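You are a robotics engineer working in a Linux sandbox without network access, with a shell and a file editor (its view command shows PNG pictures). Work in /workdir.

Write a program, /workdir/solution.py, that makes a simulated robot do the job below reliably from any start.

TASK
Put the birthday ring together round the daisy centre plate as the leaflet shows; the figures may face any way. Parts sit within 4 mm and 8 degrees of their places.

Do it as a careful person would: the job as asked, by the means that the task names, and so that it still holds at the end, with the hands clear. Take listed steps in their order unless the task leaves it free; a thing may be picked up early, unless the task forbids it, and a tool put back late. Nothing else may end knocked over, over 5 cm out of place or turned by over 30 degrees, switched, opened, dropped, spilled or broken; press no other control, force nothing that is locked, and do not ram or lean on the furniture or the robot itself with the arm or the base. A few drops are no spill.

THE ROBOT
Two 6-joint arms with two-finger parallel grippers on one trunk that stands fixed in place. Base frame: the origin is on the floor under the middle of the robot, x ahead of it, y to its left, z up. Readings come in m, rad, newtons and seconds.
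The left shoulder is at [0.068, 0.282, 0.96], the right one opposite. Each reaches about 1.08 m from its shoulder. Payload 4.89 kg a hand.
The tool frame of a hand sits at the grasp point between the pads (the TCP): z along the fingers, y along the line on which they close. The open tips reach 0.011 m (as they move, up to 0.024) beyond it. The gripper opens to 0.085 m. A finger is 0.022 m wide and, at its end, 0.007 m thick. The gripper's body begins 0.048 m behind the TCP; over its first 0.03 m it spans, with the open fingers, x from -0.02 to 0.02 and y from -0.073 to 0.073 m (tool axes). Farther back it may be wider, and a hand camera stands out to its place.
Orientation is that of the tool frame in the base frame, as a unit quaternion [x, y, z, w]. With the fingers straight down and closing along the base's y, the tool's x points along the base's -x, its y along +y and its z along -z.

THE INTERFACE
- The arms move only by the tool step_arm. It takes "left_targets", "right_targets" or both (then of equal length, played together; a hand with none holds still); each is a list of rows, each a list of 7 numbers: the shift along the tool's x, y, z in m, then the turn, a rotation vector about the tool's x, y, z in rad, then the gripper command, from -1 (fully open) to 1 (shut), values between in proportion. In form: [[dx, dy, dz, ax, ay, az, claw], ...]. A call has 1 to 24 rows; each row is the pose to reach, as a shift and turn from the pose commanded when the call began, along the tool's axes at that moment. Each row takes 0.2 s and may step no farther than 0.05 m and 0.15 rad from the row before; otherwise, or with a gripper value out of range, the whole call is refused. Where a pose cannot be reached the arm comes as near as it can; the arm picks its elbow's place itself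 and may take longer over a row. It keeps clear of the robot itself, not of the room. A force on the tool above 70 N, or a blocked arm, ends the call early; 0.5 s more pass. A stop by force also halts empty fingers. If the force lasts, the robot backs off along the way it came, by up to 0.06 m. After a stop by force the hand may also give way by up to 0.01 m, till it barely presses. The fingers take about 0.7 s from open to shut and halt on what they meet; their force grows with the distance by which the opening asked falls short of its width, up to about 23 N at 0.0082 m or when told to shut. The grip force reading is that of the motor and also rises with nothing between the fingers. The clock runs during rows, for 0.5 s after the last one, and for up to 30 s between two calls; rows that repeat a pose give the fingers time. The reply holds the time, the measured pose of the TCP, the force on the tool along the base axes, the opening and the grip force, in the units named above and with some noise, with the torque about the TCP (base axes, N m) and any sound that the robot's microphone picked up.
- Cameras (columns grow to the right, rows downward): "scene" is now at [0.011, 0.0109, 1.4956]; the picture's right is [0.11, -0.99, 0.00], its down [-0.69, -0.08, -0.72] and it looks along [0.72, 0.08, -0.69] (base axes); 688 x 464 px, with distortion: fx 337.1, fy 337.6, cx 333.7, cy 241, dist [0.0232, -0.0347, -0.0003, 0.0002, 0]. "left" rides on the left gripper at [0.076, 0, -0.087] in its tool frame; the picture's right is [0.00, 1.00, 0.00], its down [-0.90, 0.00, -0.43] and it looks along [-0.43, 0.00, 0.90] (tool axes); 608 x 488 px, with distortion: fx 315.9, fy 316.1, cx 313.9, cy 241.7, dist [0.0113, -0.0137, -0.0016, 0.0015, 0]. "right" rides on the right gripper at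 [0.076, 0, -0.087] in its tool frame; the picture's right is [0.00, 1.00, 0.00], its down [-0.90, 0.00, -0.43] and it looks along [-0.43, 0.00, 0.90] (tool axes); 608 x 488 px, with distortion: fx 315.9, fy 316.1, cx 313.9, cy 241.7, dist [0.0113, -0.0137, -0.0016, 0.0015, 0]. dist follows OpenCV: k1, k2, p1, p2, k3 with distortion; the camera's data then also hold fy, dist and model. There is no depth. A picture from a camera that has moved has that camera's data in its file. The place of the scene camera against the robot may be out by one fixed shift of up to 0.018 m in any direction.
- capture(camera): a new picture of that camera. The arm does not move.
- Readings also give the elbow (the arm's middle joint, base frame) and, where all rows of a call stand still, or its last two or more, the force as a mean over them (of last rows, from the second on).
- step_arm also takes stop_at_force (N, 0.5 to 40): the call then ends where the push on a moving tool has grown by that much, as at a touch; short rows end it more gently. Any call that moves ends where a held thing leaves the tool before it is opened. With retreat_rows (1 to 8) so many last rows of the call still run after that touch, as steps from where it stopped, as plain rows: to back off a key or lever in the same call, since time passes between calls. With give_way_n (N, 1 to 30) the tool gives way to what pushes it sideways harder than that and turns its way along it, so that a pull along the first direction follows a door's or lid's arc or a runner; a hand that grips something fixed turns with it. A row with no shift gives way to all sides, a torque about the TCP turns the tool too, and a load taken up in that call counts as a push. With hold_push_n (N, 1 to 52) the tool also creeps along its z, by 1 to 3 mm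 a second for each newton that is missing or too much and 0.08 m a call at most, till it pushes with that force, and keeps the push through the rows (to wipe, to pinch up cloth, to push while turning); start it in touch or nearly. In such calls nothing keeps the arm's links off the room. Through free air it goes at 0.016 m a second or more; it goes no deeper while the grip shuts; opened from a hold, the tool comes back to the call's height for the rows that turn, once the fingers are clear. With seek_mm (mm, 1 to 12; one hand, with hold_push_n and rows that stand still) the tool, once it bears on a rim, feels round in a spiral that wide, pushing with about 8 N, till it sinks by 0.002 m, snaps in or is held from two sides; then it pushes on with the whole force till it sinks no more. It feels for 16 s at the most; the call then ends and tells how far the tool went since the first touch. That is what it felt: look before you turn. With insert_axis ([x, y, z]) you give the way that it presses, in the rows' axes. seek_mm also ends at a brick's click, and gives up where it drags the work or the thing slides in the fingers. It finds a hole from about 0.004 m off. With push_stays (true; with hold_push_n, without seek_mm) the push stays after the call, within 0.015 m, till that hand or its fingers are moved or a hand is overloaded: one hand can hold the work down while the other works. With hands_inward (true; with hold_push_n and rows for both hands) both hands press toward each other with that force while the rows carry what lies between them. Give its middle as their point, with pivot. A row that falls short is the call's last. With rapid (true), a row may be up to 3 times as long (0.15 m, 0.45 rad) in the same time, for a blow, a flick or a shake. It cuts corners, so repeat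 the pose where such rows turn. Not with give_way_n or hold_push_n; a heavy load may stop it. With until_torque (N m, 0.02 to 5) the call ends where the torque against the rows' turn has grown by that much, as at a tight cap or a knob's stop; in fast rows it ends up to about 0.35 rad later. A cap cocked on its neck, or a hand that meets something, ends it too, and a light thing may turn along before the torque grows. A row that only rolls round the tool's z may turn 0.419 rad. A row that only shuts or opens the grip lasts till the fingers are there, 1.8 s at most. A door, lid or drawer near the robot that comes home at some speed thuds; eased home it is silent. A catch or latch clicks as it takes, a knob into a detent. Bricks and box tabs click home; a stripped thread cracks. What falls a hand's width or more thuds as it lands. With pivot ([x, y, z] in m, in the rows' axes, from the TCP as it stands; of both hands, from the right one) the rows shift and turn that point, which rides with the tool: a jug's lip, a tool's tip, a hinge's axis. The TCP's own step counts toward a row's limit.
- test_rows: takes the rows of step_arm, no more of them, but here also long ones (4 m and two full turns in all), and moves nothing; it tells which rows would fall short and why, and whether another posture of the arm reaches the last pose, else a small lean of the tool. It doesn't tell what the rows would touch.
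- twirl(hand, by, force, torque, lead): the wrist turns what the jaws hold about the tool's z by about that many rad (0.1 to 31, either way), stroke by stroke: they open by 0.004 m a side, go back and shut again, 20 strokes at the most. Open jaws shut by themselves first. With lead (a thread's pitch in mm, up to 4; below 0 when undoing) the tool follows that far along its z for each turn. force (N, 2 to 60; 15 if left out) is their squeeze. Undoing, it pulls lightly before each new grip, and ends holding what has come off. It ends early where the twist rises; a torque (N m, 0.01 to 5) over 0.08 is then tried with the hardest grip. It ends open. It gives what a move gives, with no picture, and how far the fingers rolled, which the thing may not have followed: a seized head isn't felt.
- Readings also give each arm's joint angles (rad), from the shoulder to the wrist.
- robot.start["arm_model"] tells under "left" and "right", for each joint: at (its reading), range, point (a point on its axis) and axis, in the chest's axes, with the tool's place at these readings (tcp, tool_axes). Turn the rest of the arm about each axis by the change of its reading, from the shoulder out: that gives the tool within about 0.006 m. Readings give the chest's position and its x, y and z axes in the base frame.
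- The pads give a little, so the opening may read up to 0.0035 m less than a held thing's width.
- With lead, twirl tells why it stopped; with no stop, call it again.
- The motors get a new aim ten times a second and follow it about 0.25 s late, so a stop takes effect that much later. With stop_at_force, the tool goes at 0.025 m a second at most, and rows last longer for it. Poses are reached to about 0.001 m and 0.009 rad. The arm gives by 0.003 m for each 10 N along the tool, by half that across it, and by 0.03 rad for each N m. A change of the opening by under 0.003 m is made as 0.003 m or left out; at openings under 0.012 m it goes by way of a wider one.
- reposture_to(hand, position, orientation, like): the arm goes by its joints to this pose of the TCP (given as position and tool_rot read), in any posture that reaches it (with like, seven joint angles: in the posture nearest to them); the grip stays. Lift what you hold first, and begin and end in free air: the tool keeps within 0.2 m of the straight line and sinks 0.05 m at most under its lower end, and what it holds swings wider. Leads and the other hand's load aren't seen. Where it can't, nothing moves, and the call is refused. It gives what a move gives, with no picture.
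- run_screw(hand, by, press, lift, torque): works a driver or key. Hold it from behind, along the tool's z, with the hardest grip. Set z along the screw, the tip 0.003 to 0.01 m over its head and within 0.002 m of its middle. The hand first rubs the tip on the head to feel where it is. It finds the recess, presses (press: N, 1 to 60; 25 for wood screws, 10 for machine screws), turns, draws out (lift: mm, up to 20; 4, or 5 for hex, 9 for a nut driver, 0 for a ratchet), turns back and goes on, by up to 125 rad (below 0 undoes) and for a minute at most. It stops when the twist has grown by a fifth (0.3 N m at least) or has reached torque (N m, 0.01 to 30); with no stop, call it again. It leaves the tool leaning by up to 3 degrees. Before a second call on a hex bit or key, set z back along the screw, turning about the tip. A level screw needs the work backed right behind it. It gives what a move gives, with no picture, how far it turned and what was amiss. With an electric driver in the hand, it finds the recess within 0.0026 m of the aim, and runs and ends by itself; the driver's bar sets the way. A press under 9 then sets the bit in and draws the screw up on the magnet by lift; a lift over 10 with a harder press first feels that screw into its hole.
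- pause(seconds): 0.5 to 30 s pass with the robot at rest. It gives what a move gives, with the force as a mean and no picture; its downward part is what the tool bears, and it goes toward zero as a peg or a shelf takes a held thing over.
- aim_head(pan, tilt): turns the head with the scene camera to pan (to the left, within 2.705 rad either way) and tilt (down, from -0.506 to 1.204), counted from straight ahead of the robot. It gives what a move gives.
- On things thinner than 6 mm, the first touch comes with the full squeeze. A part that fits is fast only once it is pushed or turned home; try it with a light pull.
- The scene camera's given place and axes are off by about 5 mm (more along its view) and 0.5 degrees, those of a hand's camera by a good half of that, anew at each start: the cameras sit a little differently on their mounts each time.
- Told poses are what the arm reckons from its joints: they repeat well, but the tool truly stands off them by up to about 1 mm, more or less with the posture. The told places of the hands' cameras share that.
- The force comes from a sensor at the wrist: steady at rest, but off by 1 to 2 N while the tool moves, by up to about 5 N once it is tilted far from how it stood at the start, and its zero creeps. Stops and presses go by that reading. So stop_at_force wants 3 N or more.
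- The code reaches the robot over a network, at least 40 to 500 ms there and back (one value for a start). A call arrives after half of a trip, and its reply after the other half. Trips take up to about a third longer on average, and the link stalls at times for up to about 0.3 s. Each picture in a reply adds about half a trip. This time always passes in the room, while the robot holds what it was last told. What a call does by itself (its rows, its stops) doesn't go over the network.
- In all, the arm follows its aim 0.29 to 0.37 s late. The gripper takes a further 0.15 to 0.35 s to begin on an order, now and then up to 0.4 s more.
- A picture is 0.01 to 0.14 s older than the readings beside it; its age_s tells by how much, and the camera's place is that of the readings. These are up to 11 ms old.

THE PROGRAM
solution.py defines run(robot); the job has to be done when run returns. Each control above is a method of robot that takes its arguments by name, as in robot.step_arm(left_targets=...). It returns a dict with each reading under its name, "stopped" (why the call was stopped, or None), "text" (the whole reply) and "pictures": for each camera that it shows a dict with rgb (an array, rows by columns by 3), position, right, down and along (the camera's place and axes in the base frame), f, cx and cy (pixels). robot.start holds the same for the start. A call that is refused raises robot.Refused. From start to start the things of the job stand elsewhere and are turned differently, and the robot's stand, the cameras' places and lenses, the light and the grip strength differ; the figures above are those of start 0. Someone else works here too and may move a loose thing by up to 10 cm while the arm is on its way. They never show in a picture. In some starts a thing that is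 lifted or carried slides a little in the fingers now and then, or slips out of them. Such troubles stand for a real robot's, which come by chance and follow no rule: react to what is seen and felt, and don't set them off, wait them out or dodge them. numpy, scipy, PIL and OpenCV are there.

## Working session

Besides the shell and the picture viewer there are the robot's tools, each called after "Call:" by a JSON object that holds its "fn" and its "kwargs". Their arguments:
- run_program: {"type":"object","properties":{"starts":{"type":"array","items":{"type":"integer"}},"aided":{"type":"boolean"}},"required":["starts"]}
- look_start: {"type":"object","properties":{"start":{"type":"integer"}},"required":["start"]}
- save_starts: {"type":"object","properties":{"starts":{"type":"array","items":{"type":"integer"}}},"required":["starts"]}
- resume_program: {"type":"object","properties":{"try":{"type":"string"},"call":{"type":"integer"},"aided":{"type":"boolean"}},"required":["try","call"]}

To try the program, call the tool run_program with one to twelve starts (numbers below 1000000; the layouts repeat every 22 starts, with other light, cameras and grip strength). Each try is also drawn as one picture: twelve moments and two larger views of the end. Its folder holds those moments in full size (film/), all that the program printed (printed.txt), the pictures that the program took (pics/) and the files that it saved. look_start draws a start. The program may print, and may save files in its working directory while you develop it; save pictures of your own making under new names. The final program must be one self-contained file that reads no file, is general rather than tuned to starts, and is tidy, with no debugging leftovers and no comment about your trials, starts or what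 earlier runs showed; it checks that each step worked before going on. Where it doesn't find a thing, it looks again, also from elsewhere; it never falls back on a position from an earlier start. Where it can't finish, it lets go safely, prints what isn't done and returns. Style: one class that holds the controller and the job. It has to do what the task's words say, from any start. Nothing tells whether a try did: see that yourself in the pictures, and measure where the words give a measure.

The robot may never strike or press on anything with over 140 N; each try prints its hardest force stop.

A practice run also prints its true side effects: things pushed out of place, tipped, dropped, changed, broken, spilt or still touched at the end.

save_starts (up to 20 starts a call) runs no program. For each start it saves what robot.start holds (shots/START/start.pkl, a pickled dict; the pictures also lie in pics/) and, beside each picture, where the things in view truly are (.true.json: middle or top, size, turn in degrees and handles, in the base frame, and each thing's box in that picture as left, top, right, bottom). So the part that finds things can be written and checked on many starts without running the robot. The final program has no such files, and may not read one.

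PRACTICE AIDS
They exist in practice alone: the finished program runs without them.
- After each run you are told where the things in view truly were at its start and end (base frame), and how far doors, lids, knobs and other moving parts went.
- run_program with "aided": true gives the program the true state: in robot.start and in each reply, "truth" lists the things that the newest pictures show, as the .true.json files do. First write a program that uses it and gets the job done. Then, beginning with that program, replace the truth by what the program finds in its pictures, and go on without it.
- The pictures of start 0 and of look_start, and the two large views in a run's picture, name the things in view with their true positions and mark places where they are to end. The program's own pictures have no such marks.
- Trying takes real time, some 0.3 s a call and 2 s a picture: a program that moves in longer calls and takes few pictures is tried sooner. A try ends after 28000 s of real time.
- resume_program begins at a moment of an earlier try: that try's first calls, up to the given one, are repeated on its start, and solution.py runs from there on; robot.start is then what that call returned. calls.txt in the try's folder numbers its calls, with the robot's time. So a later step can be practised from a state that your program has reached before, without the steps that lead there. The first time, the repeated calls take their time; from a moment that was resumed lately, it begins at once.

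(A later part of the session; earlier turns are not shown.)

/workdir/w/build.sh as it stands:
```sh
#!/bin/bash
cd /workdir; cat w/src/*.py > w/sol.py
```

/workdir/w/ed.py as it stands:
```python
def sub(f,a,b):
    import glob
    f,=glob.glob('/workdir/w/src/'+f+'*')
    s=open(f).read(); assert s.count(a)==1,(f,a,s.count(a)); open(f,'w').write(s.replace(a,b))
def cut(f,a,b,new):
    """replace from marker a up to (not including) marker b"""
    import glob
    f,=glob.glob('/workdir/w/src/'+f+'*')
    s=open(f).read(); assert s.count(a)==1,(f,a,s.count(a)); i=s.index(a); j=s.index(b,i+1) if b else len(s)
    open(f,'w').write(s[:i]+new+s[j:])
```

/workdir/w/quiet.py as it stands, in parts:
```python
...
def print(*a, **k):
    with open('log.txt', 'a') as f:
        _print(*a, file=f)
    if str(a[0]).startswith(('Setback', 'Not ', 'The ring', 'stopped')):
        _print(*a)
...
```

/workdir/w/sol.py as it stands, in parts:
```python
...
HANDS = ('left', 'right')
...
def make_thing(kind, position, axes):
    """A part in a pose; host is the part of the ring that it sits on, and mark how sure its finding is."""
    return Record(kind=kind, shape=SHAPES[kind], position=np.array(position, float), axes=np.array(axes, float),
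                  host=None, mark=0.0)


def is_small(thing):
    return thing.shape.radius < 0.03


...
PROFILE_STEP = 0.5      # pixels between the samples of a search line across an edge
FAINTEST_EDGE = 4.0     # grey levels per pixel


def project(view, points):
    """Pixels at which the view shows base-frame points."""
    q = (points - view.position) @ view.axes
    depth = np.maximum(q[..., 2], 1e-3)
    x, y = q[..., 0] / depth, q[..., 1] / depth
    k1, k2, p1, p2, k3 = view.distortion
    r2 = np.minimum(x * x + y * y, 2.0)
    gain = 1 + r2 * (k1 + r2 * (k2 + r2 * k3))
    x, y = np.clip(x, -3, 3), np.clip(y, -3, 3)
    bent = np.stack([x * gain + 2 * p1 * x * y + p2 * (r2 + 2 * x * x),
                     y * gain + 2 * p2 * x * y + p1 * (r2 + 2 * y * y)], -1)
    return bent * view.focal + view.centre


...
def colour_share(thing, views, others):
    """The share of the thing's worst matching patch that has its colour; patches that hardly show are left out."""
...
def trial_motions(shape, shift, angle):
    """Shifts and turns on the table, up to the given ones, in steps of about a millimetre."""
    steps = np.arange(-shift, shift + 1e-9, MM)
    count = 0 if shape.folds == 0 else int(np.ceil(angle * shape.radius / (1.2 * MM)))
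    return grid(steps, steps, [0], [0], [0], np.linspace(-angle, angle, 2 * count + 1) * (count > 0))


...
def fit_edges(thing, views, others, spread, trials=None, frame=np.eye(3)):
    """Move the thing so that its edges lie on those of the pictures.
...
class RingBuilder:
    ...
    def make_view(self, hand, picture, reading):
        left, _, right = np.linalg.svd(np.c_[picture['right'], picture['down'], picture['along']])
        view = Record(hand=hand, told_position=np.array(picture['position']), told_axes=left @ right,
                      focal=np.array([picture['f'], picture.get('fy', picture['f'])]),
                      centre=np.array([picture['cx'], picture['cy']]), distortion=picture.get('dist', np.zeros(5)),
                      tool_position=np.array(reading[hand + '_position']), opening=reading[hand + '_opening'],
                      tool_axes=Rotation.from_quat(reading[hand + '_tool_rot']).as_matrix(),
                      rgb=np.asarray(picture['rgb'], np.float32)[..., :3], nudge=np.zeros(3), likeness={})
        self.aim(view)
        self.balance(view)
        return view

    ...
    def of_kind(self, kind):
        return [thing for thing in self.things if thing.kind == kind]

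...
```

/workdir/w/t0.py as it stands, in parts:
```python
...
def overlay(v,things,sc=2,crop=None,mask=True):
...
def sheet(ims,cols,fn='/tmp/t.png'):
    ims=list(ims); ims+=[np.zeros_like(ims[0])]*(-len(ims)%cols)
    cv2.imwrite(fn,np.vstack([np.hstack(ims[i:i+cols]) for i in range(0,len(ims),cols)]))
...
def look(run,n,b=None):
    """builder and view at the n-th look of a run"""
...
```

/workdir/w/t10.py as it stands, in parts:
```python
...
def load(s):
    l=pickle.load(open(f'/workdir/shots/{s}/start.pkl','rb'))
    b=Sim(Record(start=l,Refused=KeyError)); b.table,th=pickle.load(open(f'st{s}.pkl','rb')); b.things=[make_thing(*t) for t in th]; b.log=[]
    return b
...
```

View /workdir/w/a.png

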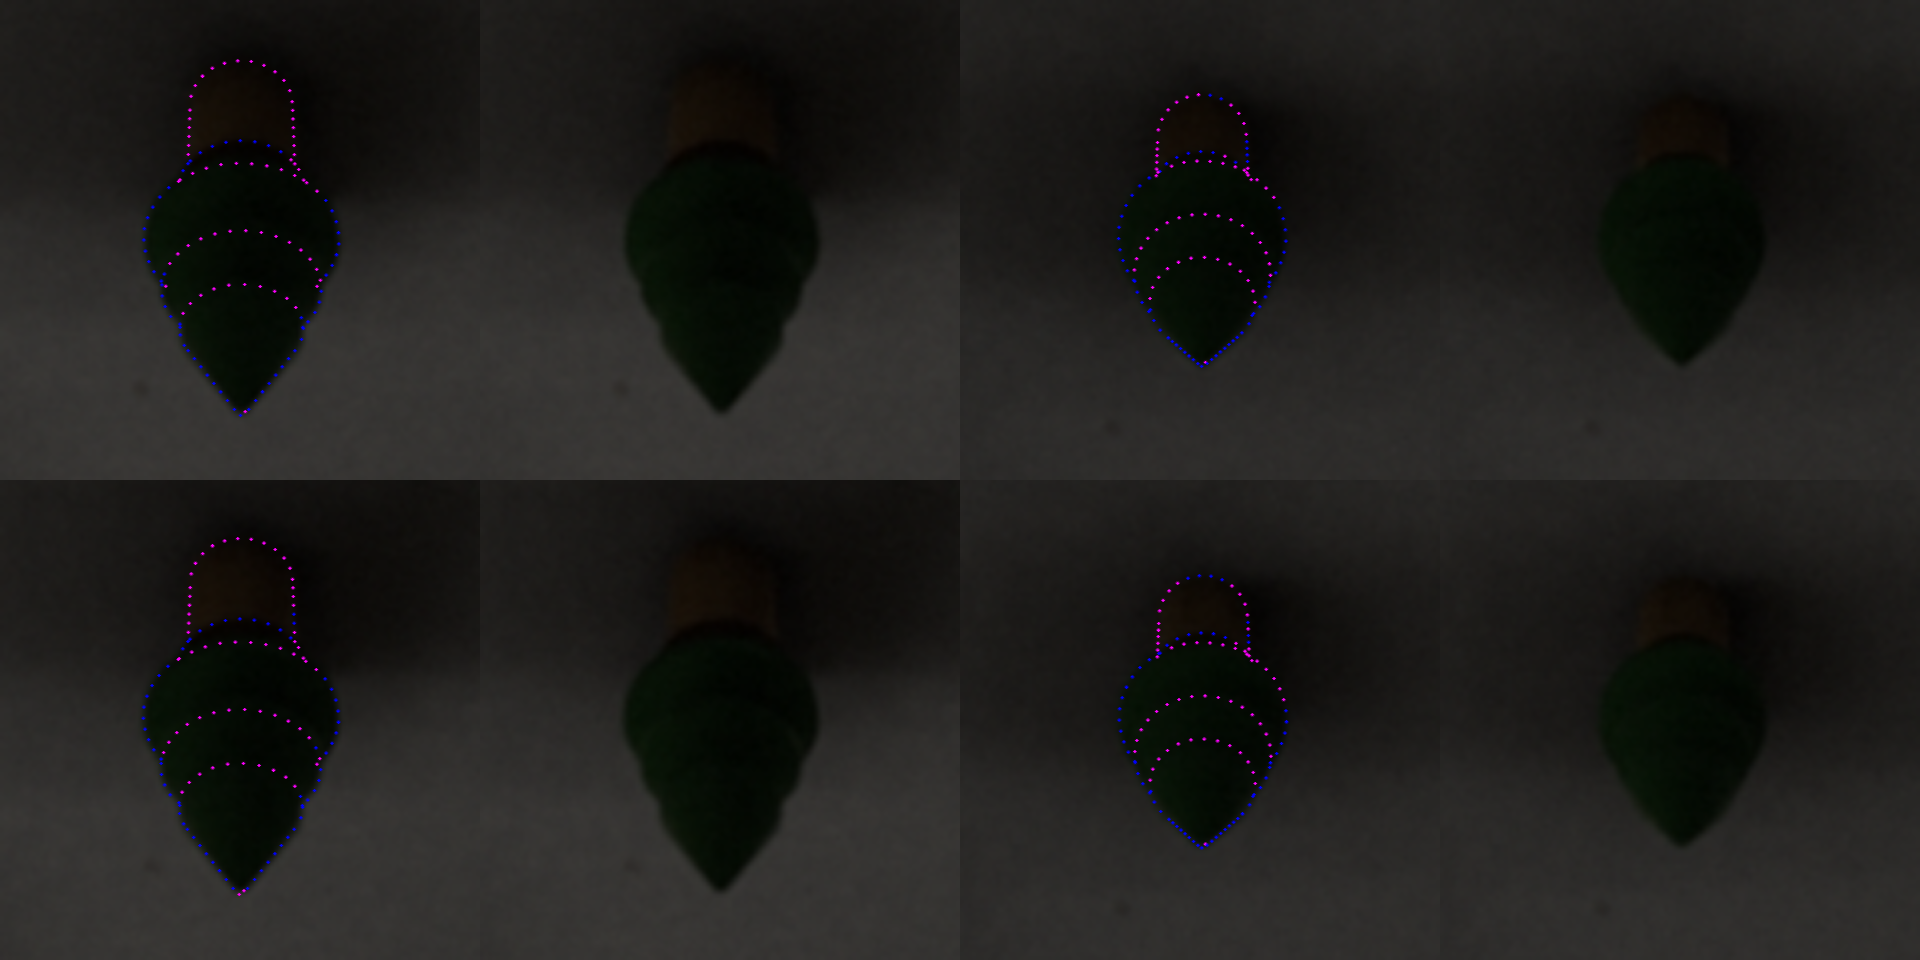

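```bash
cd /workdir/w; cat > w2.py <<'E'
from t0 import *
ims=[]
for n in (66,67,8,9,10,13):
    b,v=look('033_start234',n)
    ims.append(overlay(v,[],1,mask=False))
sheet(ims,3,'a.png')
E
python w2.py; cat ../runs/033_start234/log.txt | cut -c1-200 | grep -v feel | sed -n '1,12p;60,140p'
```

```text
 101.7   #17 close candle 4 0.65 -> 0.77 [ 871.1 -189.9  781.1] [ 102.     0.2 -107.2] err [ 0.1  0.1 -0.2  0. ] tilt 0
 149.4   #21 close candle 4 0.59 -> 0.61 [ 875.2 -242.8  787. ] [ 177.8    0.2 -172.9] err [0.2 0.2 5.7 0. ] tilt 0
 174.1   #25 close candle 4 0.51 -> 0.37 [ 749.5 -380.7  746.2] [ 90.   89.7 -21. ] err [-125.5 -139.9  -32.8    0. ] tilt 0
 174.1 stock z 0.7399 unseen [] ra85 pl90 ye92 or95 bl95 gr93 ho89 ho86 ho85 ho84 fi79 he71 la72 da71 ca79 ca78 ca76 ca61
 174.1 MOVE green left to plate cost 0.5 [859.5 344.9] [728.9 167.7] [89.9  8. ] [-90.4   8. ]
 188.1   #26 confirm green True 0.89/196 moved [-0.4 -0.   0. ] err [-0.4 -0.1 -0.  -0. ] tilt 0
 193.7   #27 load 0.9432624113475178 moved [ 0.3 -0.1 -0.3] [ 0.  -0.1  0. ] err [-0.1 -0.5  0.3 -0.1] tilt 0 open 50.7
 204.6   #28 load 0.8951048951048951 moved [-0.  -0.4 -0. ] [ 0.  0. -0.] err [ 0.8  0.2  0.4 -0.2] tilt 0 open 50.7
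 204.6   #28 confirm plate True 0.86/268 moved [ 0.4 -0.3  0.1] err [ 0.2 -0.2 -0.3 -0.4] tilt 0
 213.2   #29 confirm plate True 0.88/296 moved [ 0.8 -0.6  0. ] err [ 1.   0.2 -0.3 -0.2] tilt 0
 213.2   #29 confirm green True 0.90/184 moved [0.2 0.2 0.5] err [ 0.5  1.   0.3 -0.6] tilt 0
 213.2 MOVE yellow left to plate cost 0.4 [686.5 339.4] [819.7  76.2] [92.2  8. ] [-0.2  8. ]
 442.9   #56 confirm holder True 0.78/92 moved [-0.4  0.5  0.2] err [0.4 0.7 0.3 0. ] tilt 0
 442.9 MOVE heart right to green cost 0.1 [650.7 -23.2] [735.9 132.5] [67.1  0. ] [30.  0.]
 452.7   #57 confirm heart True 0.63/91 moved [ 0.3 -0.2 -0. ] err [ 0.   0.7 -0.6 -0.5] tilt 0
 467.1   #58 load 0.7222222222222222 moved [-0.2 -0.1 -0.3] [ 0. -0.  0.] err [ 0.6  0.3 -1.1  0. ] tilt 0 open 8.1
 467.1   #58 confirm green True 0.53/132 moved [ 0.2 -1.  -0. ] err [ 0.5 -1.   0.8  0.5] tilt 0
 475.1   #59 confirm green True 0.50/143 moved [-0.4 -1.1  0.2] err [ 0.1 -1.1  1.   0.3] tilt 0
 475.1   #59 confirm heart True 0.70/67 moved [-0.3 -0.5 -0. ] err [ 0.4  0.   0.8 -0.3] tilt 0
 475.1 MOVE daisy right to table cost 4.7 [982.5 -48.9] [712. -20.] [24.4 22. ] [60. 22.]
 482.6   #60 confirm daisy True 0.59/143 moved [0.  0.  0.1] err [ 0.6  0.1  0.2 -0.1] tilt 0
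 497.4   #61 load 0.2708333333333333 moved [-0.1  0.3 -0.2] [ 0.  0. -0.] err [-0.8  0.9 -0.1  0.2] tilt 3 open 30.3
 504.4   #62 confirm daisy True 0.54/141 moved [ 2.7 -0.8  0. ] err [ 0.8  1.2 -0.6 -0.1] tilt 0
 504.4 MOVE daisy left to yellow cost 0.0 [714.8 -20.8] [853.3  83.6] [-30.1   0. ] [-15.   0.]
 514.3   #63 confirm daisy True 0.91/110 moved [-0.2 -0.7  0.1] err [ 0.7  0.4 -0.5 -0.4] tilt 0
 528.3   #64 load 0.8 moved [ 0.   0.1 -0.1] [-0.  0.  0.] err [ 0.7 -0.1 -0.6  0.2] tilt 1 open 8.1
 528.3   #64 confirm yellow True 0.99/113 moved [ 0.1 -0.1 -0.1] err [-0.   0.6  0.1 -0.5] tilt 0
 536.4   #65 confirm yellow True 0.98/123 moved [-0.5  0.  -0. ] err [-0.6  0.6  0.  -0.4] tilt 0
 536.4   #65 confirm daisy True 0.88/89 moved [0.4 0.  0. ] err [ 1.1 -0.2 -0.4 -0.1] tilt 0
 536.4 MOVE fir right to blue cost 2.9 [1039.7 -246.2] [785.4 250.1] [ 0.4 29. ] [30. 29.]
 547.2   #66 confirm fir False 0.48/129 moved [0. 0. 0.] err [ 0.7 -0.2  0.5  0. ] tilt 0
 548.9   #67 confirm fir False 0.50/126 moved [0. 0. 0.] err [ 0.7 -0.2  0.5  0. ] tilt 0
Setback: the fir is not where it was
 647.1   #82 close candle 2 0.62 -> 0.48 [1012.6  130.6  764.5] [-136.7   53.6   -8.9] err [150.9 215.8 -15.9  -0. ] tilt 0
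 671.2   #86 close candle 4 0.61 -> 0.60 [ 875.1 -242.6  787.9] [ 122.6    0.4 -121.3] err [0.1 0.4 6.6 0. ] tilt 0
 671.2 stock z 0.7399 unseen [] ra86 pl95 ye*92 or*92 bl*87 gr*85 ho*82 ho*86 ho*91 ho*93 fi87 he*86 la81 da*83 ca79 ca69 ca67 ca60
 671.2 MOVE fir right to blue cost 2.9 [1039.3 -245.9] [785. 250.] [-0.8 29. ] [30. 29.]
 679.7   #87 confirm fir False 0.50/128 moved [0. 0. 0.] 
 681.4   #88 confirm fir False 0.50/126 moved [0. 0. 0.] 
Setback: the fir is not where it was
 786.2   #105 close candle 4 0.63 -> 0.62 [ 875.  -242.6  789.4] [ 175.5    0.1 -172.6] err [0.  0.4 8.1 0. ] tilt 0
 797.9   #106 close candle 1 0.60 -> 0.49 [1036.   344.4  762.8] [114.9  57.9   8.8] err [173.8 426.7 -17.4  -0. ] tilt 0
 797.9 stock z 0.7399 unseen [] ra88 pl94 ye*92 or*90 bl*87 gr*86 ho*80 ho*89 ho*90 ho*92 fi83 he*85 la79 da*80 ca76 ca70 ca63 ca62
 797.9 MOVE fir right to blue cost 2.9 [1040.  -245.9] [784.9 250.1] [-1.2 29. ] [30. 29.]
 810.8   #107 confirm fir False 0.47/129 moved [0. 0. 0.] err [1.  0.1 0.3 0. ] tilt 0
 812.5   #108 confirm fir False 0.55/126 moved [0. 0. 0.] err [1.  0.1 0.3 0. ] tilt 0
Setback: the fir is not where it was
 917.5   #125 close candle 4 0.67 -> 0.65 [ 875.1 -242.6  787.5] [ 137.1    0.1 -131.5] err [0.1 0.4 6.2 0. ] tilt 0
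 928.5   #126 close candle 1 0.57 -> 0.00 [1034.8  320.7  759.9] [-120.9   64.8    4.4] err [172.8 406.4 -20.   -0. ] tilt 0
 936.8   #128 close candle 2 0.53 -> 0.00 [1026.4  157.2  748.6] [91.2 89.2  3. ] err [163.4 239.  -30.4  -0. ] tilt 0
 936.8 stock z 0.7399 unseen [] ra81 pl94 ye*89 or*93 bl*87 gr*82 ho*82 ho*88 ho*91 ho*90 fi84 he*86 la76 da*79 ca83 ca72 ca71 ca65
 936.8 MOVE fir right to blue cost 2.9 [1039.6 -245.9] [785.  250.1] [11.4 29. ] [30. 29.]
 949.7   #129 confirm fir False 0.56/128 moved [0. 0. 0.] 
 951.4   #130 confirm fir False 0.47/128 moved [0. 0. 0.] 
Setback: the fir is not where it was
1054.4   #147 close candle 4 0.63 -> 0.77 [ 875.1 -242.7  780.9] [ 142.     0.3 -125.1] err [ 0.1  0.3 -0.3  0. ] tilt 0
1054.4 stock z 0.7399 unseen [] ra82 pl93 ye*90 or*91 bl*86 gr*87 ho*79 ho*89 ho*89 ho*90 fi84 he*84 la80 da*81 ca78 ca73 ca69 ca77
1054.4 MOVE fir right to blue cost 2.9 [1039.7 -245.9] [784.9 249.9] [-2.7 29. ] [30. 29.]
1061.8   #148 confirm fir False 0.43/128 moved [0. 0. 0.] err [0.7 0.1 0.7 0. ] tilt 0
1063.6   #149 confirm fir False 0.56/126 moved [0. 0. 0.] err [0.7 0.1 0.7 0. ] tilt 0
Setback: the fir is not where it was
1118.4 stock z 0.7399 unseen [] ra87 pl93 ye*88 or*91 bl*86 gr*84 ho*82 ho*88 ho*89 ho*90 fi83 he*86 la75 da*80 ca87 ca76 ca70 ca70
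1118.4 MOVE fir right to blue cost 2.9 [1040.  -246.1] [784.9 249.8] [-1.5 29. ] [30. 29.]
1129.2   #163 confirm fir False 0.47/129 moved [0. 0. 0.] 
1130.9   #164 confirm fir False 0.57/126 moved [0. 0. 0.] 
Setback: the fir is not where it was
stopped for study
```

View /workdir/w/a.png

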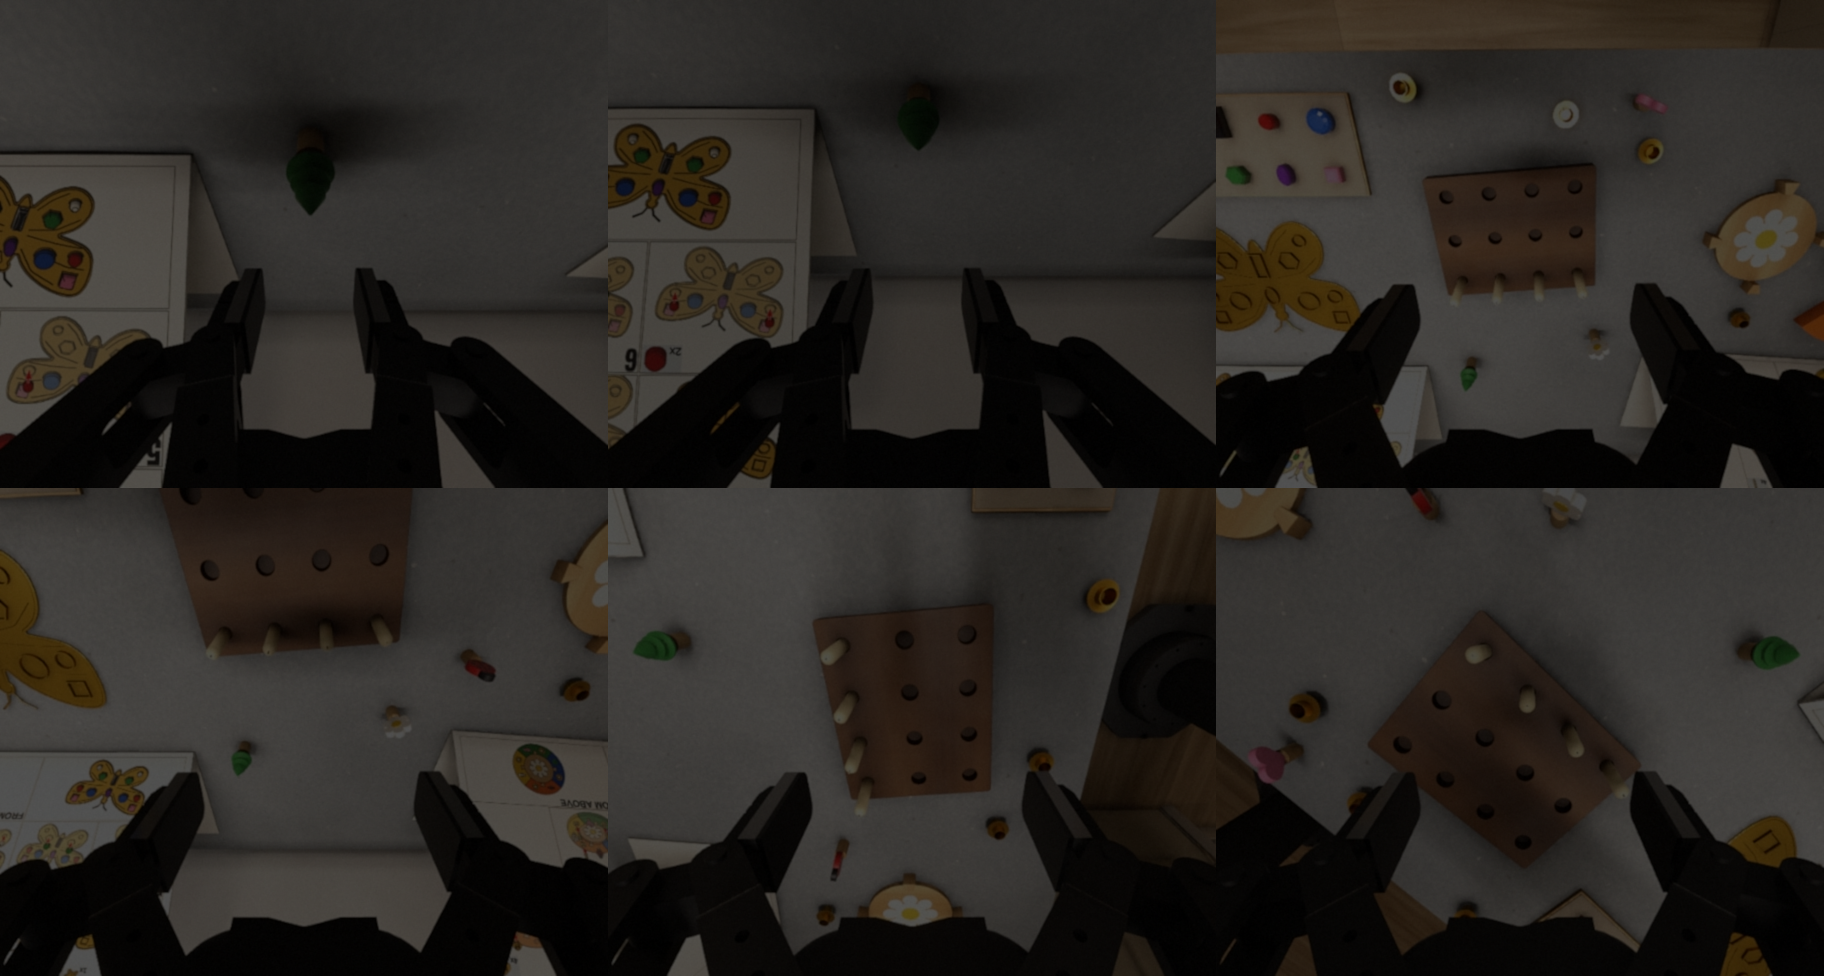

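```bash
cd /workdir/w; cat u0.py u3.py; cat > w3.py <<'E'
from t0 import *
import os
rows=[]
for s in sorted(int(x) for x in os.listdir('../shots') if x.isdigit()):
    st=pickle.load(open(f'../shots/{s}/start.pkl','rb'))
    out=[]
    for h in HANDS:
        im=st['pictures'][h]['rgb'].astype(np.float32)
        d=im-cv2.GaussianBlur(im,(0,0),2)
        out+= [np.percentile(im.max(-1),90), np.median(np.abs(d[im.max(-1)>np.percentile(im.max(-1),50)]))*1.48]
    rows.append([s]+out)
rows=np.array(rows); print(len(rows))
print(np.sort(rows[:,1]).astype(int)); print(np.sort(rows[:,2]))
E
python w3.py; ls ../runs | tr '\n' ' '; df -h /workdir | tail -1
```

```text
from t0 import *
import t0
MID={'holder': 12, 'candle': 35, 'fir': 31, 'heart': 24, 'daisy': 26.5, 'ladybird': 29.5}
def true_things(vs):
    out=[]
    for v in vs:
        for t in v.truth:
            k=short(t['name'])
            if k not in SHAPES or k=='rack': continue
            c=np.array(t['centre']); y=np.radians(t['yaw'])
            if k in RING_ORDER: c[:2]+=0.0095*np.array([np.cos(y),np.sin(y)])
            c[2]=t['foot_top_z'][0]
            if not any(o.kind==k and np.linalg.norm(o.position-c)<.005 for o in out): out.append(make_thing(k,c,turn('z',y)))
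    return out
def expose(gl,gr):
    def f(im,hand):
        g=gl if hand=='left' else gr
        return im if g==1 else np.clip(im.astype(np.float32)*g,0,255).round().astype(np.uint8)
    t0.FILTER=f
RUNS=['028_start%d'%s for s in (58,110,109,132,118,157,117,142)]+['032_start%d'%s for s in (223,224,226,230,229,46)]+['029_start%d'%s for s in (58,56)]
def gains(r,target):
    if not target: return 1,1
    import os; f='/tmp/lv_%s.pkl'%r
    if not os.path.exists(f):
        expose(1,1); b,vs=restock(r,1); lv={}
        for h in HANDS:
            cs=[]
            for v in vs:
                if v.hand==h:
                    px=project(v,grid(np.arange(.62,.98,.012),np.arange(-.34,.5,.012),[.74])); c=sample(v.rgb,px[sample(v.free,px)>.99]); cs.append(c[np.ptp(c,axis=1)<.3*c.max(1)])
            lv[h]=np.median(np.vstack(cs)[:,1])
        pickle.dump(lv,open(f,'wb'))
    lv=pickle.load(open(f,'rb')); return [1 if lv[h]>245 and target>245 else (target-20*(h=='left' and target>245))/lv[h] for h in HANDS]
"""surveys at a given table level, without close looks"""
from u0 import *
target=int(sys.argv[1])
for r in [RUNS[int(a)] for a in sys.argv[2:]]:
    g=gains(r,target); expose(*g); ss=[n for n in surveys(r) if n<158]
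    for n in (ss[0],ss[-1]):
        b,vs=restock(r,n); hunted=[]; hunt=b.hunt; b.look_round=lambda t:[]
        def h(kind,views,hints):
            hunted.append(kind[:2]); b.leads=lambda k,v,hi:hi; return hunt(kind,views,hints)
        b.hunt=h; b.take_stock(vs); tr=true_things(vs)
        bad=[t.kind+str(t.position) for t in b.things if (e:=err(t,tr)) is not None and np.linalg.norm(e[:2])>3 and sum(o.kind==t.kind for o in tr)==KIT[t.kind]]
        print('%3s %3d z%.1f'%(r[9:],n,b.table.z*1000-740),'UNSEEN %s'%b.unseen() if b.unseen() else '','hunt',*hunted,'|',' '.join('%s%d'%(t.kind[:2],t.mark*100) for t in b.things if t.mark<.72),'BAD %s'%bad if bad else '','cl',b.table.clutter.sum(),'%.2f %.2f'%(b.table.front,b.table.left),len(b.table.leaflets),flush=True)
80
[185 188 200 200 202 202 208 211 213 214 214 215 215 215 217 217 218 219 219 220 220 221 223 224 224 225 225 225 226 227 228 228 228 229 230 231 231 232 232 232 232 232
 233 233 234 234 235 235 237 237 238 238 238 238 240 240 241 242 244 245 245 245 245 246 247 248 248 248 249 249 250 250 250 252 254 254 254 255 255 255]
[1.43 1.47 1.6  1.64 1.68 1.68 1.7  1.72 1.74 1.74 1.76 1.77 1.78 1.79 1.8  1.81 1.81 1.82 1.84 1.84 1.84 1.85 1.86 1.86 1.87 1.89 1.9  1.91 1.92 1.93 1.94 1.95 1.95
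 1.96 1.99 1.99 2.   2.01 2.03 2.05 2.05 2.05 2.06 2.09 2.13 2.15 2.15 2.17 2.21 2.23 2.27 2.29 2.32 2.34 2.35 2.36 2.37 2.38 2.42 2.5  2.51 2.55 2.65 2.68 2.71 2.71
 2.72 2.82 2.87 2.87 2.9  2.94 2.95 2.98 3.06 3.17 3.21 3.22 3.32 3.4 ]
002_start1 003_start0 004_start0 005_start0 006_start0 007_start0 008_start0 009_start0 010_start0 011_start0 011_start1 011_start2 011_start3 011_start4 011_start5 011_start6 011_start7 011_start8 011_start9 012_start10 012_start11 012_start12 012_start13 012_start14 012_start15 012_start16 012_start17 012_start18 012_start19 013_start10 014_start0 014_start11 014_start5 014_start8 015_start1 015_start11 015_start2 015_start5 016_start3 016_start4 016_start6 016_start7 017_start12 017_start13 017_start14 017_start9 018_start3 019_start3 020_start12 021_start22 021_start25 021_start26 021_start30 021_start31 021_start40 022_start29 022_start32 022_start35 022_start38 023_start20 023_start21 023_start45 023_start46 023_start49 023_start50 024_start46 024_start49 024_start55 024_start56 024_start58 024_start59 028_start109 028_start110 028_start117 028_start118 028_start132 028_start142 028_start157 028_start58 029_start132 029_start157 029_start56 029_start58 030_start220 030_start221 030_start222 030_start223 030_start224 030_start225 030_start226 030_start227 030_start228 030_start229 030_start230 031_start224 032_start223 032_start224 032_start226 032_start229 032_start230 032_start46 033_start231 033_start232 033_start233 033_start234 033_start235 033_start236 033_start237 033_start238 033_start239 033_start240 033_start241 /dev/vda        252G  5.5G   76G   7% /
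```

```bash
cd /workdir/w; cat > w3.py <<'E'
from t0 import *
import os
rows=[]
for s in sorted(int(x) for x in os.listdir('../shots') if x.isdigit()):
    st=pickle.load(open(f'../shots/{s}/start.pkl','rb'))
    out=[]
    for h in HANDS:
        im=st['pictures'][h]['rgb'].astype(np.float32)
        d=im-cv2.GaussianBlur(im,(0,0),2)
        out+= [np.percentile(im.max(-1),90), np.median(np.abs(d[im.max(-1)>np.percentile(im.max(-1),50)]))*1.48]
    rows.append([s]+out)
rows=np.array(rows)
print(np.sort(rows[:,3]).astype(int))
for r in sorted(os.listdir('../runs')):
    if int(r[:3])<28 or not os.path.exists(f'../runs/{r}/look013.pkl'): continue
    out={h:[] for h in HANDS}
    for f in sorted(glob.glob(f'../runs/{r}/look*.pkl'))[:90:2]:
        d=pickle.load(open(f,'rb')); im=cv2.imdecode(d['pic']['png'],1).astype(np.float32)[:280]
        g=(np.ptp(im,axis=-1)<0.2*im.max(-1))
        e=im-cv2.GaussianBlur(im,(0,0),2)
        out[d['hand']].append((np.median(im[g][:,1]),np.median(np.abs(e[g]))*1.48))
    print(r,*[(np.percentile(np.array(out[h])[:,0],[0,50,100]).astype(int),np.median(np.array(out[h])[:,1]).round(1).item().__round__(1)) for h in HANDS if out[h]])
E
python w3.py
```

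```text
[198 199 205 207 207 210 210 211 212 212 213 214 215 217 217 217 218 219 221 221 221 223 224 225 225 225 226 227 227 227 227 230 230 232 232 232 232 233 233 234 234 234
 235 235 235 235 235 238 239 240 240 240 241 241 241 242 244 245 248 248 248 248 250 250 250 251 252 253 253 253 253 254 254 254 255 255 255 255 255 255]
028_start109 (array([133, 189, 237]), 1.4) (array([142, 169, 202]), 2.1)
028_start110 (array([135, 189, 230]), 1.4) (array([147, 204, 224]), 1.5)
028_start117 (array([131, 190, 239]), 1.5) (array([116, 163, 193]), 1.5)
028_start118 (array([110, 157, 210]), 1.4) (array([166, 214, 246]), 2.2)
028_start132 (array([116, 155, 199]), 1.3) (array([134, 185, 210]), 2.9)
028_start142 (array([119, 160, 194]), 1.5) (array([114, 148, 195]), 1.7)
028_start157 (array([ 65, 128, 161]), 1.8) (array([ 65, 157, 211]), 1.4)
028_start58 (array([149, 190, 243]), 1.6) (array([226, 251, 255]), 1.3)
029_start132 (array([ 90, 159, 196]), 1.3) (array([154, 181, 209]), 2.8)
029_start157 (array([ 66, 125, 163]), 1.8) (array([ 99, 171, 196]), 1.6)
029_start56 (array([124, 161, 207]), 1.3) (array([131, 178, 190]), 1.7)
029_start58 (array([138, 185, 244]), 1.5) (array([190, 249, 255]), 1.4)
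031_start224 (array([123, 178, 230]), 1.6) (array([153, 183, 222]), 2.5)
032_start223 (array([ 86, 146, 195]), 2.7) (array([ 98, 158, 175]), 1.7)
032_start224 (array([129, 168, 227]), 1.4) (array([143, 188, 232]), 2.4)
032_start226 (array([127, 161, 221]), 1.6) (array([159, 184, 217]), 1.7)
032_start229 (array([136, 182, 232]), 1.9) (array([111, 161, 229]), 2.6)
032_start230 (array([142, 175, 230]), 1.6) (array([121, 163, 192]), 2.6)
032_start46 (array([106, 164, 217]), 1.5) (array([-9223372036854775808, -9223372036854775808, -9223372036854775808]), nan)
033_start231 (array([126, 171, 233]), 1.3) (array([139, 184, 200]), 2.0)
033_start232 (array([120, 165, 225]), 1.9) (array([155, 203, 244]), 1.6)
033_start233 (array([110, 156, 209]), 1.8) (array([145, 182, 204]), 1.9)
033_start234 (array([108, 165, 212]), 1.5) (array([37, 53, 60]), 0.8)
033_start235 (array([131, 172, 204]), 1.7) (array([143, 159, 171]), 1.7)
033_start236 (array([120, 159, 201]), 1.4) (array([145, 199, 220]), 1.8)
033_start237 (array([111, 179, 253]), 2.6) (array([129, 166, 219]), 2.3)
033_start238 (array([100, 182, 251]), 2.4) (array([151, 198, 229]), 1.4)
033_start239 (array([124, 161, 220]), 2.0) (array([111, 164, 191]), 2.4)
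033_start240 (array([130, 180, 250]), 1.8) (array([120, 174, 210]), 1.9)
033_start241 (array([128, 176, 224]), 2.3) (array([144, 192, 226]), 2.3)
numpy/_core/fromnumeric.py:3860: RuntimeWarning: Mean of empty slice.
  return _methods._mean(a, axis=axis, dtype=dtype,
numpy/_core/_methods.py:144: RuntimeWarning: invalid value encountered in divide
  ret = ret.dtype.type(ret / rcount)
/workdir/w/w3.py:22: RuntimeWarning: invalid value encountered in cast
  print(r,*[(np.percentile(np.array(out[h])[:,0],[0,50,100]).astype(int),np.median(np.array(out[h])[:,1]).round(1).item().__round__(1)) for h in HANDS if out[h]])
```

```bash
cd /workdir/w; ls ../runs/033_start234/pics | head -5; ls ../runs/033_start234 | head -8
```

```text
000_left.json
000_left.png
000_right.json
000_right.png
000_scene.json
calls.txt
film
film.png
log.txt
look001.pkl
look002.pkl
look003.pkl
look004.pkl
```

Call:
{"fn": "save_starts", "kwargs": {"starts": [234,58]}}

```text
shots/234: start.pkl, pics/000_scene.true.json, pics/000_right.true.json, pics/000_left.true.json
shots/58: start.pkl, pics/000_scene.true.json, pics/000_right.true.json, pics/000_left.true.json
```

```bash
cd /workdir/w; python -c "
from t0 import *
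ims=[cv2.imread(f'../shots/{s}/pics/000_{h}.png') for s in (234,58) for h in HANDS]+[cv2.imread('../runs/033_start234/pics/000_right.png')]
sheet([cv2.resize(i,None,fx=.6,fy=.6) for i in ims],3,'a.png')"
```

```text
(no output)
```

View /workdir/w/a.png

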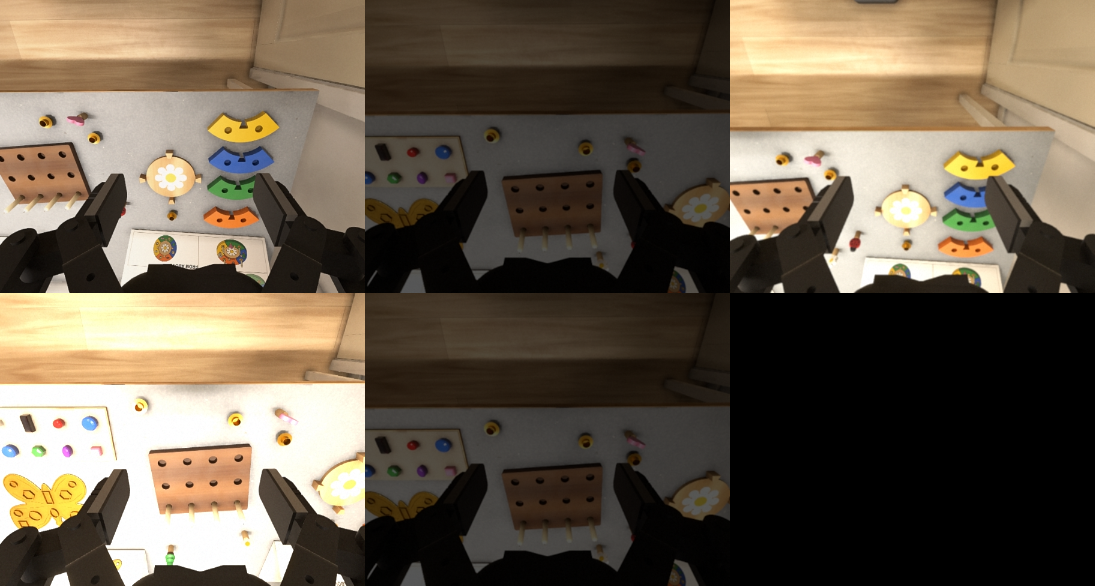

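Call:
{"fn": "save_starts", "kwargs": {"starts": [2214,2236,2258,2280,2302,2324,2346,2368,2390,2412,2434,2456]}}

```text
shots/2214: start.pkl, pics/000_scene.true.json, pics/000_right.true.json, pics/000_left.true.json
shots/2236: start.pkl, pics/000_scene.true.json, pics/000_right.true.json, pics/000_left.true.json
shots/2258: start.pkl, pics/000_scene.true.json, pics/000_right.true.json, pics/000_left.true.json
shots/2280: start.pkl, pics/000_scene.true.json, pics/000_right.true.json, pics/000_left.true.json
shots/2302: start.pkl, pics/000_scene.true.json, pics/000_right.true.json, pics/000_left.true.json
shots/2324: start.pkl, pics/000_scene.true.json, pics/000_right.true.json, pics/000_left.true.json
shots/2346: start.pkl, pics/000_scene.true.json, pics/000_right.true.json, pics/000_left.true.json
shots/2368: start.pkl, pics/000_scene.true.json, pics/000_right.true.json, pics/000_left.true.json
shots/2390: start.pkl, pics/000_scene.true.json, pics/000_right.true.json, pics/000_left.true.json
shots/2412: start.pkl, pics/000_scene.true.json, pics/000_right.true.json, pics/000_left.true.json
shots/2434: start.pkl, pics/000_scene.true.json, pics/000_right.true.json, pics/000_left.true.json
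shots/2456: start.pkl, pics/000_scene.true.json, pics/000_right.true.json, pics/000_left.true.json
```

```bash
cd /workdir/w; python -c "
from t0 import *
import os
for s in sorted(int(x) for x in os.listdir('../shots') if x.isdigit()):
    if s%22==14: print(s,[int(np.percentile(cv2.imread(f'../shots/{s}/pics/000_{h}.png')[...,1],75)) for h in (*HANDS,'scene')])
"
```

```text
14 [193, 192, 195]
58 [204, 254, 198]
102 [181, 201, 178]
124 [195, 198, 179]
146 [184, 221, 193]
234 [182, 60, 177]
2214 [178, 190, 209]
2236 [185, 192, 218]
2258 [188, 201, 207]
2280 [175, 188, 140]
2302 [176, 200, 173]
2324 [213, 202, 201]
2346 [202, 199, 198]
2368 [185, 236, 177]
2390 [193, 180, 211]
2412 [221, 202, 177]
2434 [195, 209, 195]
2456 [193, 192, 189]
```

```bash
cd /workdir/w; python - <<'E'
from ed import *
sub('60',"""rgb=np.asarray(picture['rgb'], np.float32)[..., :3], nudge""","""rgb=brightened(picture['rgb']), nudge""")
sub('30',"""def project(view, points):""",'''def brightened(rgb):
    """The picture in floats, brought up to a usual brightness if it is dark."""
    rgb = np.asarray(rgb, np.float32)[..., :3]
    return np.minimum(rgb * np.clip(USUAL_BRIGHTNESS / (np.percentile(rgb, 90) + 1), 1, 10), 255).astype(np.float32)


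def project(view, points):''')
sub('30',"""FAINTEST_EDGE = 4.0     # grey levels per pixel
""","""FAINTEST_EDGE = 4.0     # grey levels per pixel
USUAL_BRIGHTNESS = 175  # grey level that a tenth of a well exposed picture exceeds
""")
E
./build.sh; cat > w4.py <<'E'
"""margins of confirm on all recorded close looks"""
from t0 import *
import sol,re
if len(sys.argv)>1: sol.USUAL_BRIGHTNESS=float(sys.argv[1])
from multiprocessing import Pool
def one(r):
    out=[]
    for n,k in re.findall(r'#(\d+) confirm (\w+)',open(f'../runs/{r}/log.txt').read()):
        b,v=look(r,int(n)); 
        ts=[t for t in b.of_kind(k) if not(b.load and b.load.thing is t)]
        t=min(ts,key=lambda t:np.linalg.norm((t.position-(b.load.thing.position if b.load else v.tool_position))[:2]))
        others=[o for o in b.things if o is not t]; row=[r,int(n),k,v.why]
        for d in ((0,0,0),(0.015,0.008,0)):
            tr=make_thing(k,t.position+d,t.axes)
            share,count=fit_edges(tr,[v],others,(0.003,0.003,0.0004,0,0,0.1),trial_motions(t.shape,0.006,0.2 if is_small(t) else .06))
            row+=[round(float(share),2),count,round(float(colour_share(tr,[v],others)),2)]
        out.append(row)
    return out
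if __name__=='__main__':
    runs=['033_start%d'%s for s in range(231,242)]+['029_start157','029_start58','032_start223']
    rows=sum(Pool(4).map(one,runs),[])
    pickle.dump(rows,open('/tmp/conf_%d.pkl'%sol.USUAL_BRIGHTNESS,'wb'))
    ok=lambda s,c,col: c>=20 and s>=(0.45 if col>0.3 else 0.75)
    print(len(rows),'false neg',sum(not ok(*r[4:7]) for r in rows),'false pos',sum(ok(*r[7:10]) for r in rows))
    for r in rows:
        if r[4]<0.52 or r[6]<0.4 and r[4]<0.82 or r[5]<30: print(r)
    print('FP',[(r[0][9:],r[1],r[2],*r[7:10]) for r in rows if ok(*r[7:10])])
E
nproc; time python w4.py 1 | tail -40; time python w4.py 175 | tail -40
```

```text
2
952 false neg 18 false pos 42
['033_start231', 65, 'holder', 'look_down', 0.13, 98, 0.0, 0.13, 86, 0.0]
['033_start231', 66, 'holder', 'look_down', 0.03, 92, 0.0, 0.09, 96, 0.0]
['033_start234', 59, 'green', 'release', 0.5, 143, 0.9, 0.12, 124, 0.85]
['033_start234', 66, 'fir', 'look_down', 0.48, 129, 0.0, 0.1, 132, 0.0]
['033_start234', 67, 'fir', 'look_down', 0.5, 126, 0.0, 0.12, 126, 0.0]
['033_start234', 87, 'fir', 'look_down', 0.5, 128, 0.0, 0.08, 131, 0.0]
['033_start234', 88, 'fir', 'look_down', 0.5, 126, 0.0, 0.1, 125, 0.0]
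['033_start234', 107, 'fir', 'look_down', 0.47, 129, 0.0, 0.08, 132, 0.0]
['033_start234', 108, 'fir', 'look_down', 0.55, 126, 0.0, 0.1, 126, 0.0]
['033_start234', 129, 'fir', 'look_down', 0.56, 128, 0.0, 0.08, 135, 0.0]
['033_start234', 130, 'fir', 'look_down', 0.47, 128, 0.0, 0.1, 128, 0.0]
['033_start234', 148, 'fir', 'look_down', 0.43, 128, 0.0, 0.08, 132, 0.0]
['033_start234', 149, 'fir', 'look_down', 0.56, 126, 0.0, 0.11, 125, 0.01]
['033_start234', 163, 'fir', 'look_down', 0.47, 129, 0.0, 0.08, 132, 0.0]
['033_start234', 164, 'fir', 'look_down', 0.57, 126, 0.0, 0.12, 125, 0.01]
['033_start235', 80, 'holder', 'look_down', 0.09, 94, 0.0, 0.24, 72, 0.0]
['033_start235', 81, 'holder', 'look_down', 0.2, 93, 0.0, 0.2, 94, 0.0]
['033_start237', 33, 'holder', 'look_down', 0.27, 92, 0.0, 0.29, 98, 0.0]
['033_start237', 34, 'holder', 'look_down', 0.23, 92, 0.0, 0.22, 92, 0.0]
['033_start239', 59, 'ladybird', 'release', 0.75, 72, 0.35, 0.41, 92, 0.0]
['029_start157', 50, 'ladybird', 'release', 0.77, 74, 0.25, 0.33, 90, 0.0]
FP [('231', 106, 'blue', 0.59, 137, 0.92), ('231', 118, 'candle', 0.45, 98, 0.67), ('232', 25, 'orange', 0.55, 168, 0.95), ('232', 30, 'orange', 0.51, 187, 0.99), ('232', 82, 'candle', 0.74, 85, 0.85), ('232', 83, 'candle', 0.47, 90, 0.62), ('232', 85, 'candle', 0.56, 92, 0.93), ('233', 65, 'candle', 0.47, 103, 0.73), ('233', 66, 'candle', 0.58, 92, 0.77), ('233', 68, 'candle', 0.85, 84, 1.0), ('233', 69, 'candle', 0.75, 92, 0.98), ('233', 71, 'candle', 0.52, 84, 0.94), ('236', 67, 'orange', 0.5, 78, 0.95), ('236', 77, 'candle', 0.89, 83, 0.99), ('236', 80, 'candle', 0.45, 92, 0.84), ('237', 62, 'daisy', 0.45, 102, 0.49), ('237', 77, 'candle', 0.72, 83, 0.94), ('237', 79, 'holder', 0.45, 67, 0.43), ('237', 83, 'candle', 0.47, 96, 0.61), ('238', 62, 'holder',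 0.46, 72, 0.98), ('238', 67, 'green', 0.46, 79, 0.94), ('238', 83, 'candle', 0.69, 84, 0.91), ('239', 69, 'candle', 0.51, 89, 0.58), ('239', 70, 'holder', 0.46, 63, 0.75), ('239', 71, 'candle', 0.57, 88, 0.92), ('240', 65, 'orange', 0.53, 175, 0.97), ('240', 105, 'candle', 0.74, 84, 0.96), ('240', 107, 'holder', 0.55, 66, 0.78), ('240', 108, 'holder', 0.59, 41, 0.9), ('241', 51, 'blue', 0.56, 148, 0.98), ('241', 109, 'heart', 0.49, 76, 0.49), ('241', 124, 'candle', 0.54, 90, 0.88), ('241', 125, 'candle', 0.82, 92, 0.9), ('241', 127, 'candle', 0.8, 84, 0.96), ('157', 57, 'candle', 0.47, 91, 0.74), ('157', 62, 'candle', 0.45, 95, 0.76), ('58', 47, 'heart', 0.48, 87, 0.33), ('58', 72, 'candle', 0.96, 91, 0.51), ('58', 74, 'candle', 0.49, 95, 0.9), ('223', 101, 'candle', 0.57, 83, 0.93), ('223', 104, 'candle', 0.55, 96, 0.85), ('223', 107, 'candle', 0.88, 85, 0.97)]
952 false neg 6 false pos 43
['033_start231', 65, 'holder', 'look_down', 0.13, 98, 0.0, 0.13, 86, 0.0]
['033_start231', 66, 'holder', 'look_down', 0.03, 92, 0.0, 0.09, 96, 0.0]
['033_start235', 80, 'holder', 'look_down', 0.09, 94, 0.0, 0.24, 72, 0.0]
['033_start235', 81, 'holder', 'look_down', 0.2, 93, 0.0, 0.2, 94, 0.0]
['033_start237', 33, 'holder', 'look_down', 0.27, 92, 0.0, 0.29, 98, 0.0]
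['033_start237', 34, 'holder', 'look_down', 0.23, 92, 0.0, 0.22, 92, 0.0]
['033_start239', 59, 'ladybird', 'release', 0.75, 72, 0.35, 0.41, 92, 0.0]
['029_start157', 50, 'ladybird', 'release', 0.77, 74, 0.25, 0.33, 90, 0.0]
FP [('231', 106, 'blue', 0.59, 137, 0.92), ('231', 118, 'candle', 0.45, 98, 0.67), ('232', 25, 'orange', 0.55, 168, 0.95), ('232', 30, 'orange', 0.51, 187, 0.99), ('232', 82, 'candle', 0.74, 85, 0.85), ('232', 83, 'candle', 0.47, 90, 0.62), ('232', 85, 'candle', 0.56, 92, 0.93), ('233', 65, 'candle', 0.47, 103, 0.73), ('233', 66, 'candle', 0.58, 92, 0.77), ('233', 68, 'candle', 0.85, 84, 1.0), ('233', 69, 'candle', 0.75, 92, 0.98), ('233', 71, 'candle', 0.52, 84, 0.94), ('234', 59, 'heart', 0.47, 73, 0.31), ('236', 67, 'orange', 0.5, 78, 0.95), ('236', 77, 'candle', 0.89, 83, 0.99), ('236', 80, 'candle', 0.45, 92, 0.84), ('237', 62, 'daisy', 0.45, 102, 0.49), ('237', 77, 'candle', 0.72, 83, 0.94), ('237', 79, 'holder', 0.45, 67, 0.43), ('237', 83, 'candle', 0.47, 96, 0.61), ('238', 62, 'holder', 0.46, 72, 0.98), ('238', 67, 'green', 0.46, 79, 0.94), ('238', 83, 'candle', 0.69, 84, 0.91), ('239', 69, 'candle', 0.51, 89, 0.58), ('239', 70, 'holder', 0.46, 63, 0.75), ('239', 71, 'candle', 0.57, 88, 0.92), ('240', 65, 'orange', 0.53, 175, 0.97), ('240', 105, 'candle', 0.74, 84, 0.96), ('240', 107, 'holder', 0.55, 66, 0.78), ('240', 108, 'holder', 0.59, 41, 0.9), ('241', 51, 'blue', 0.56, 148, 0.98), ('241', 109, 'heart', 0.49, 76, 0.49), ('241', 124, 'candle', 0.54, 90, 0.88), ('241', 125, 'candle', 0.82, 92, 0.9), ('241', 127, 'candle', 0.8, 84, 0.96), ('157', 57, 'candle', 0.47, 91, 0.74), ('157', 62, 'candle', 0.45, 95, 0.76), ('58', 47, 'heart', 0.48, 87, 0.33), ('58', 72, 'candle', 0.96, 91, 0.51), ('58', 74, 'candle', 0.49, 95, 0.9), ('223', 101, 'candle',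 0.57, 83, 0.93), ('223', 104, 'candle', 0.55, 96, 0.85), ('223', 107, 'candle', 0.88, 85, 0.97)]
real	0m47.678s
user	1m32.382s
sys	0m0.828s

real	0m47.955s
user	1m32.997s
sys	0m0.543s
```

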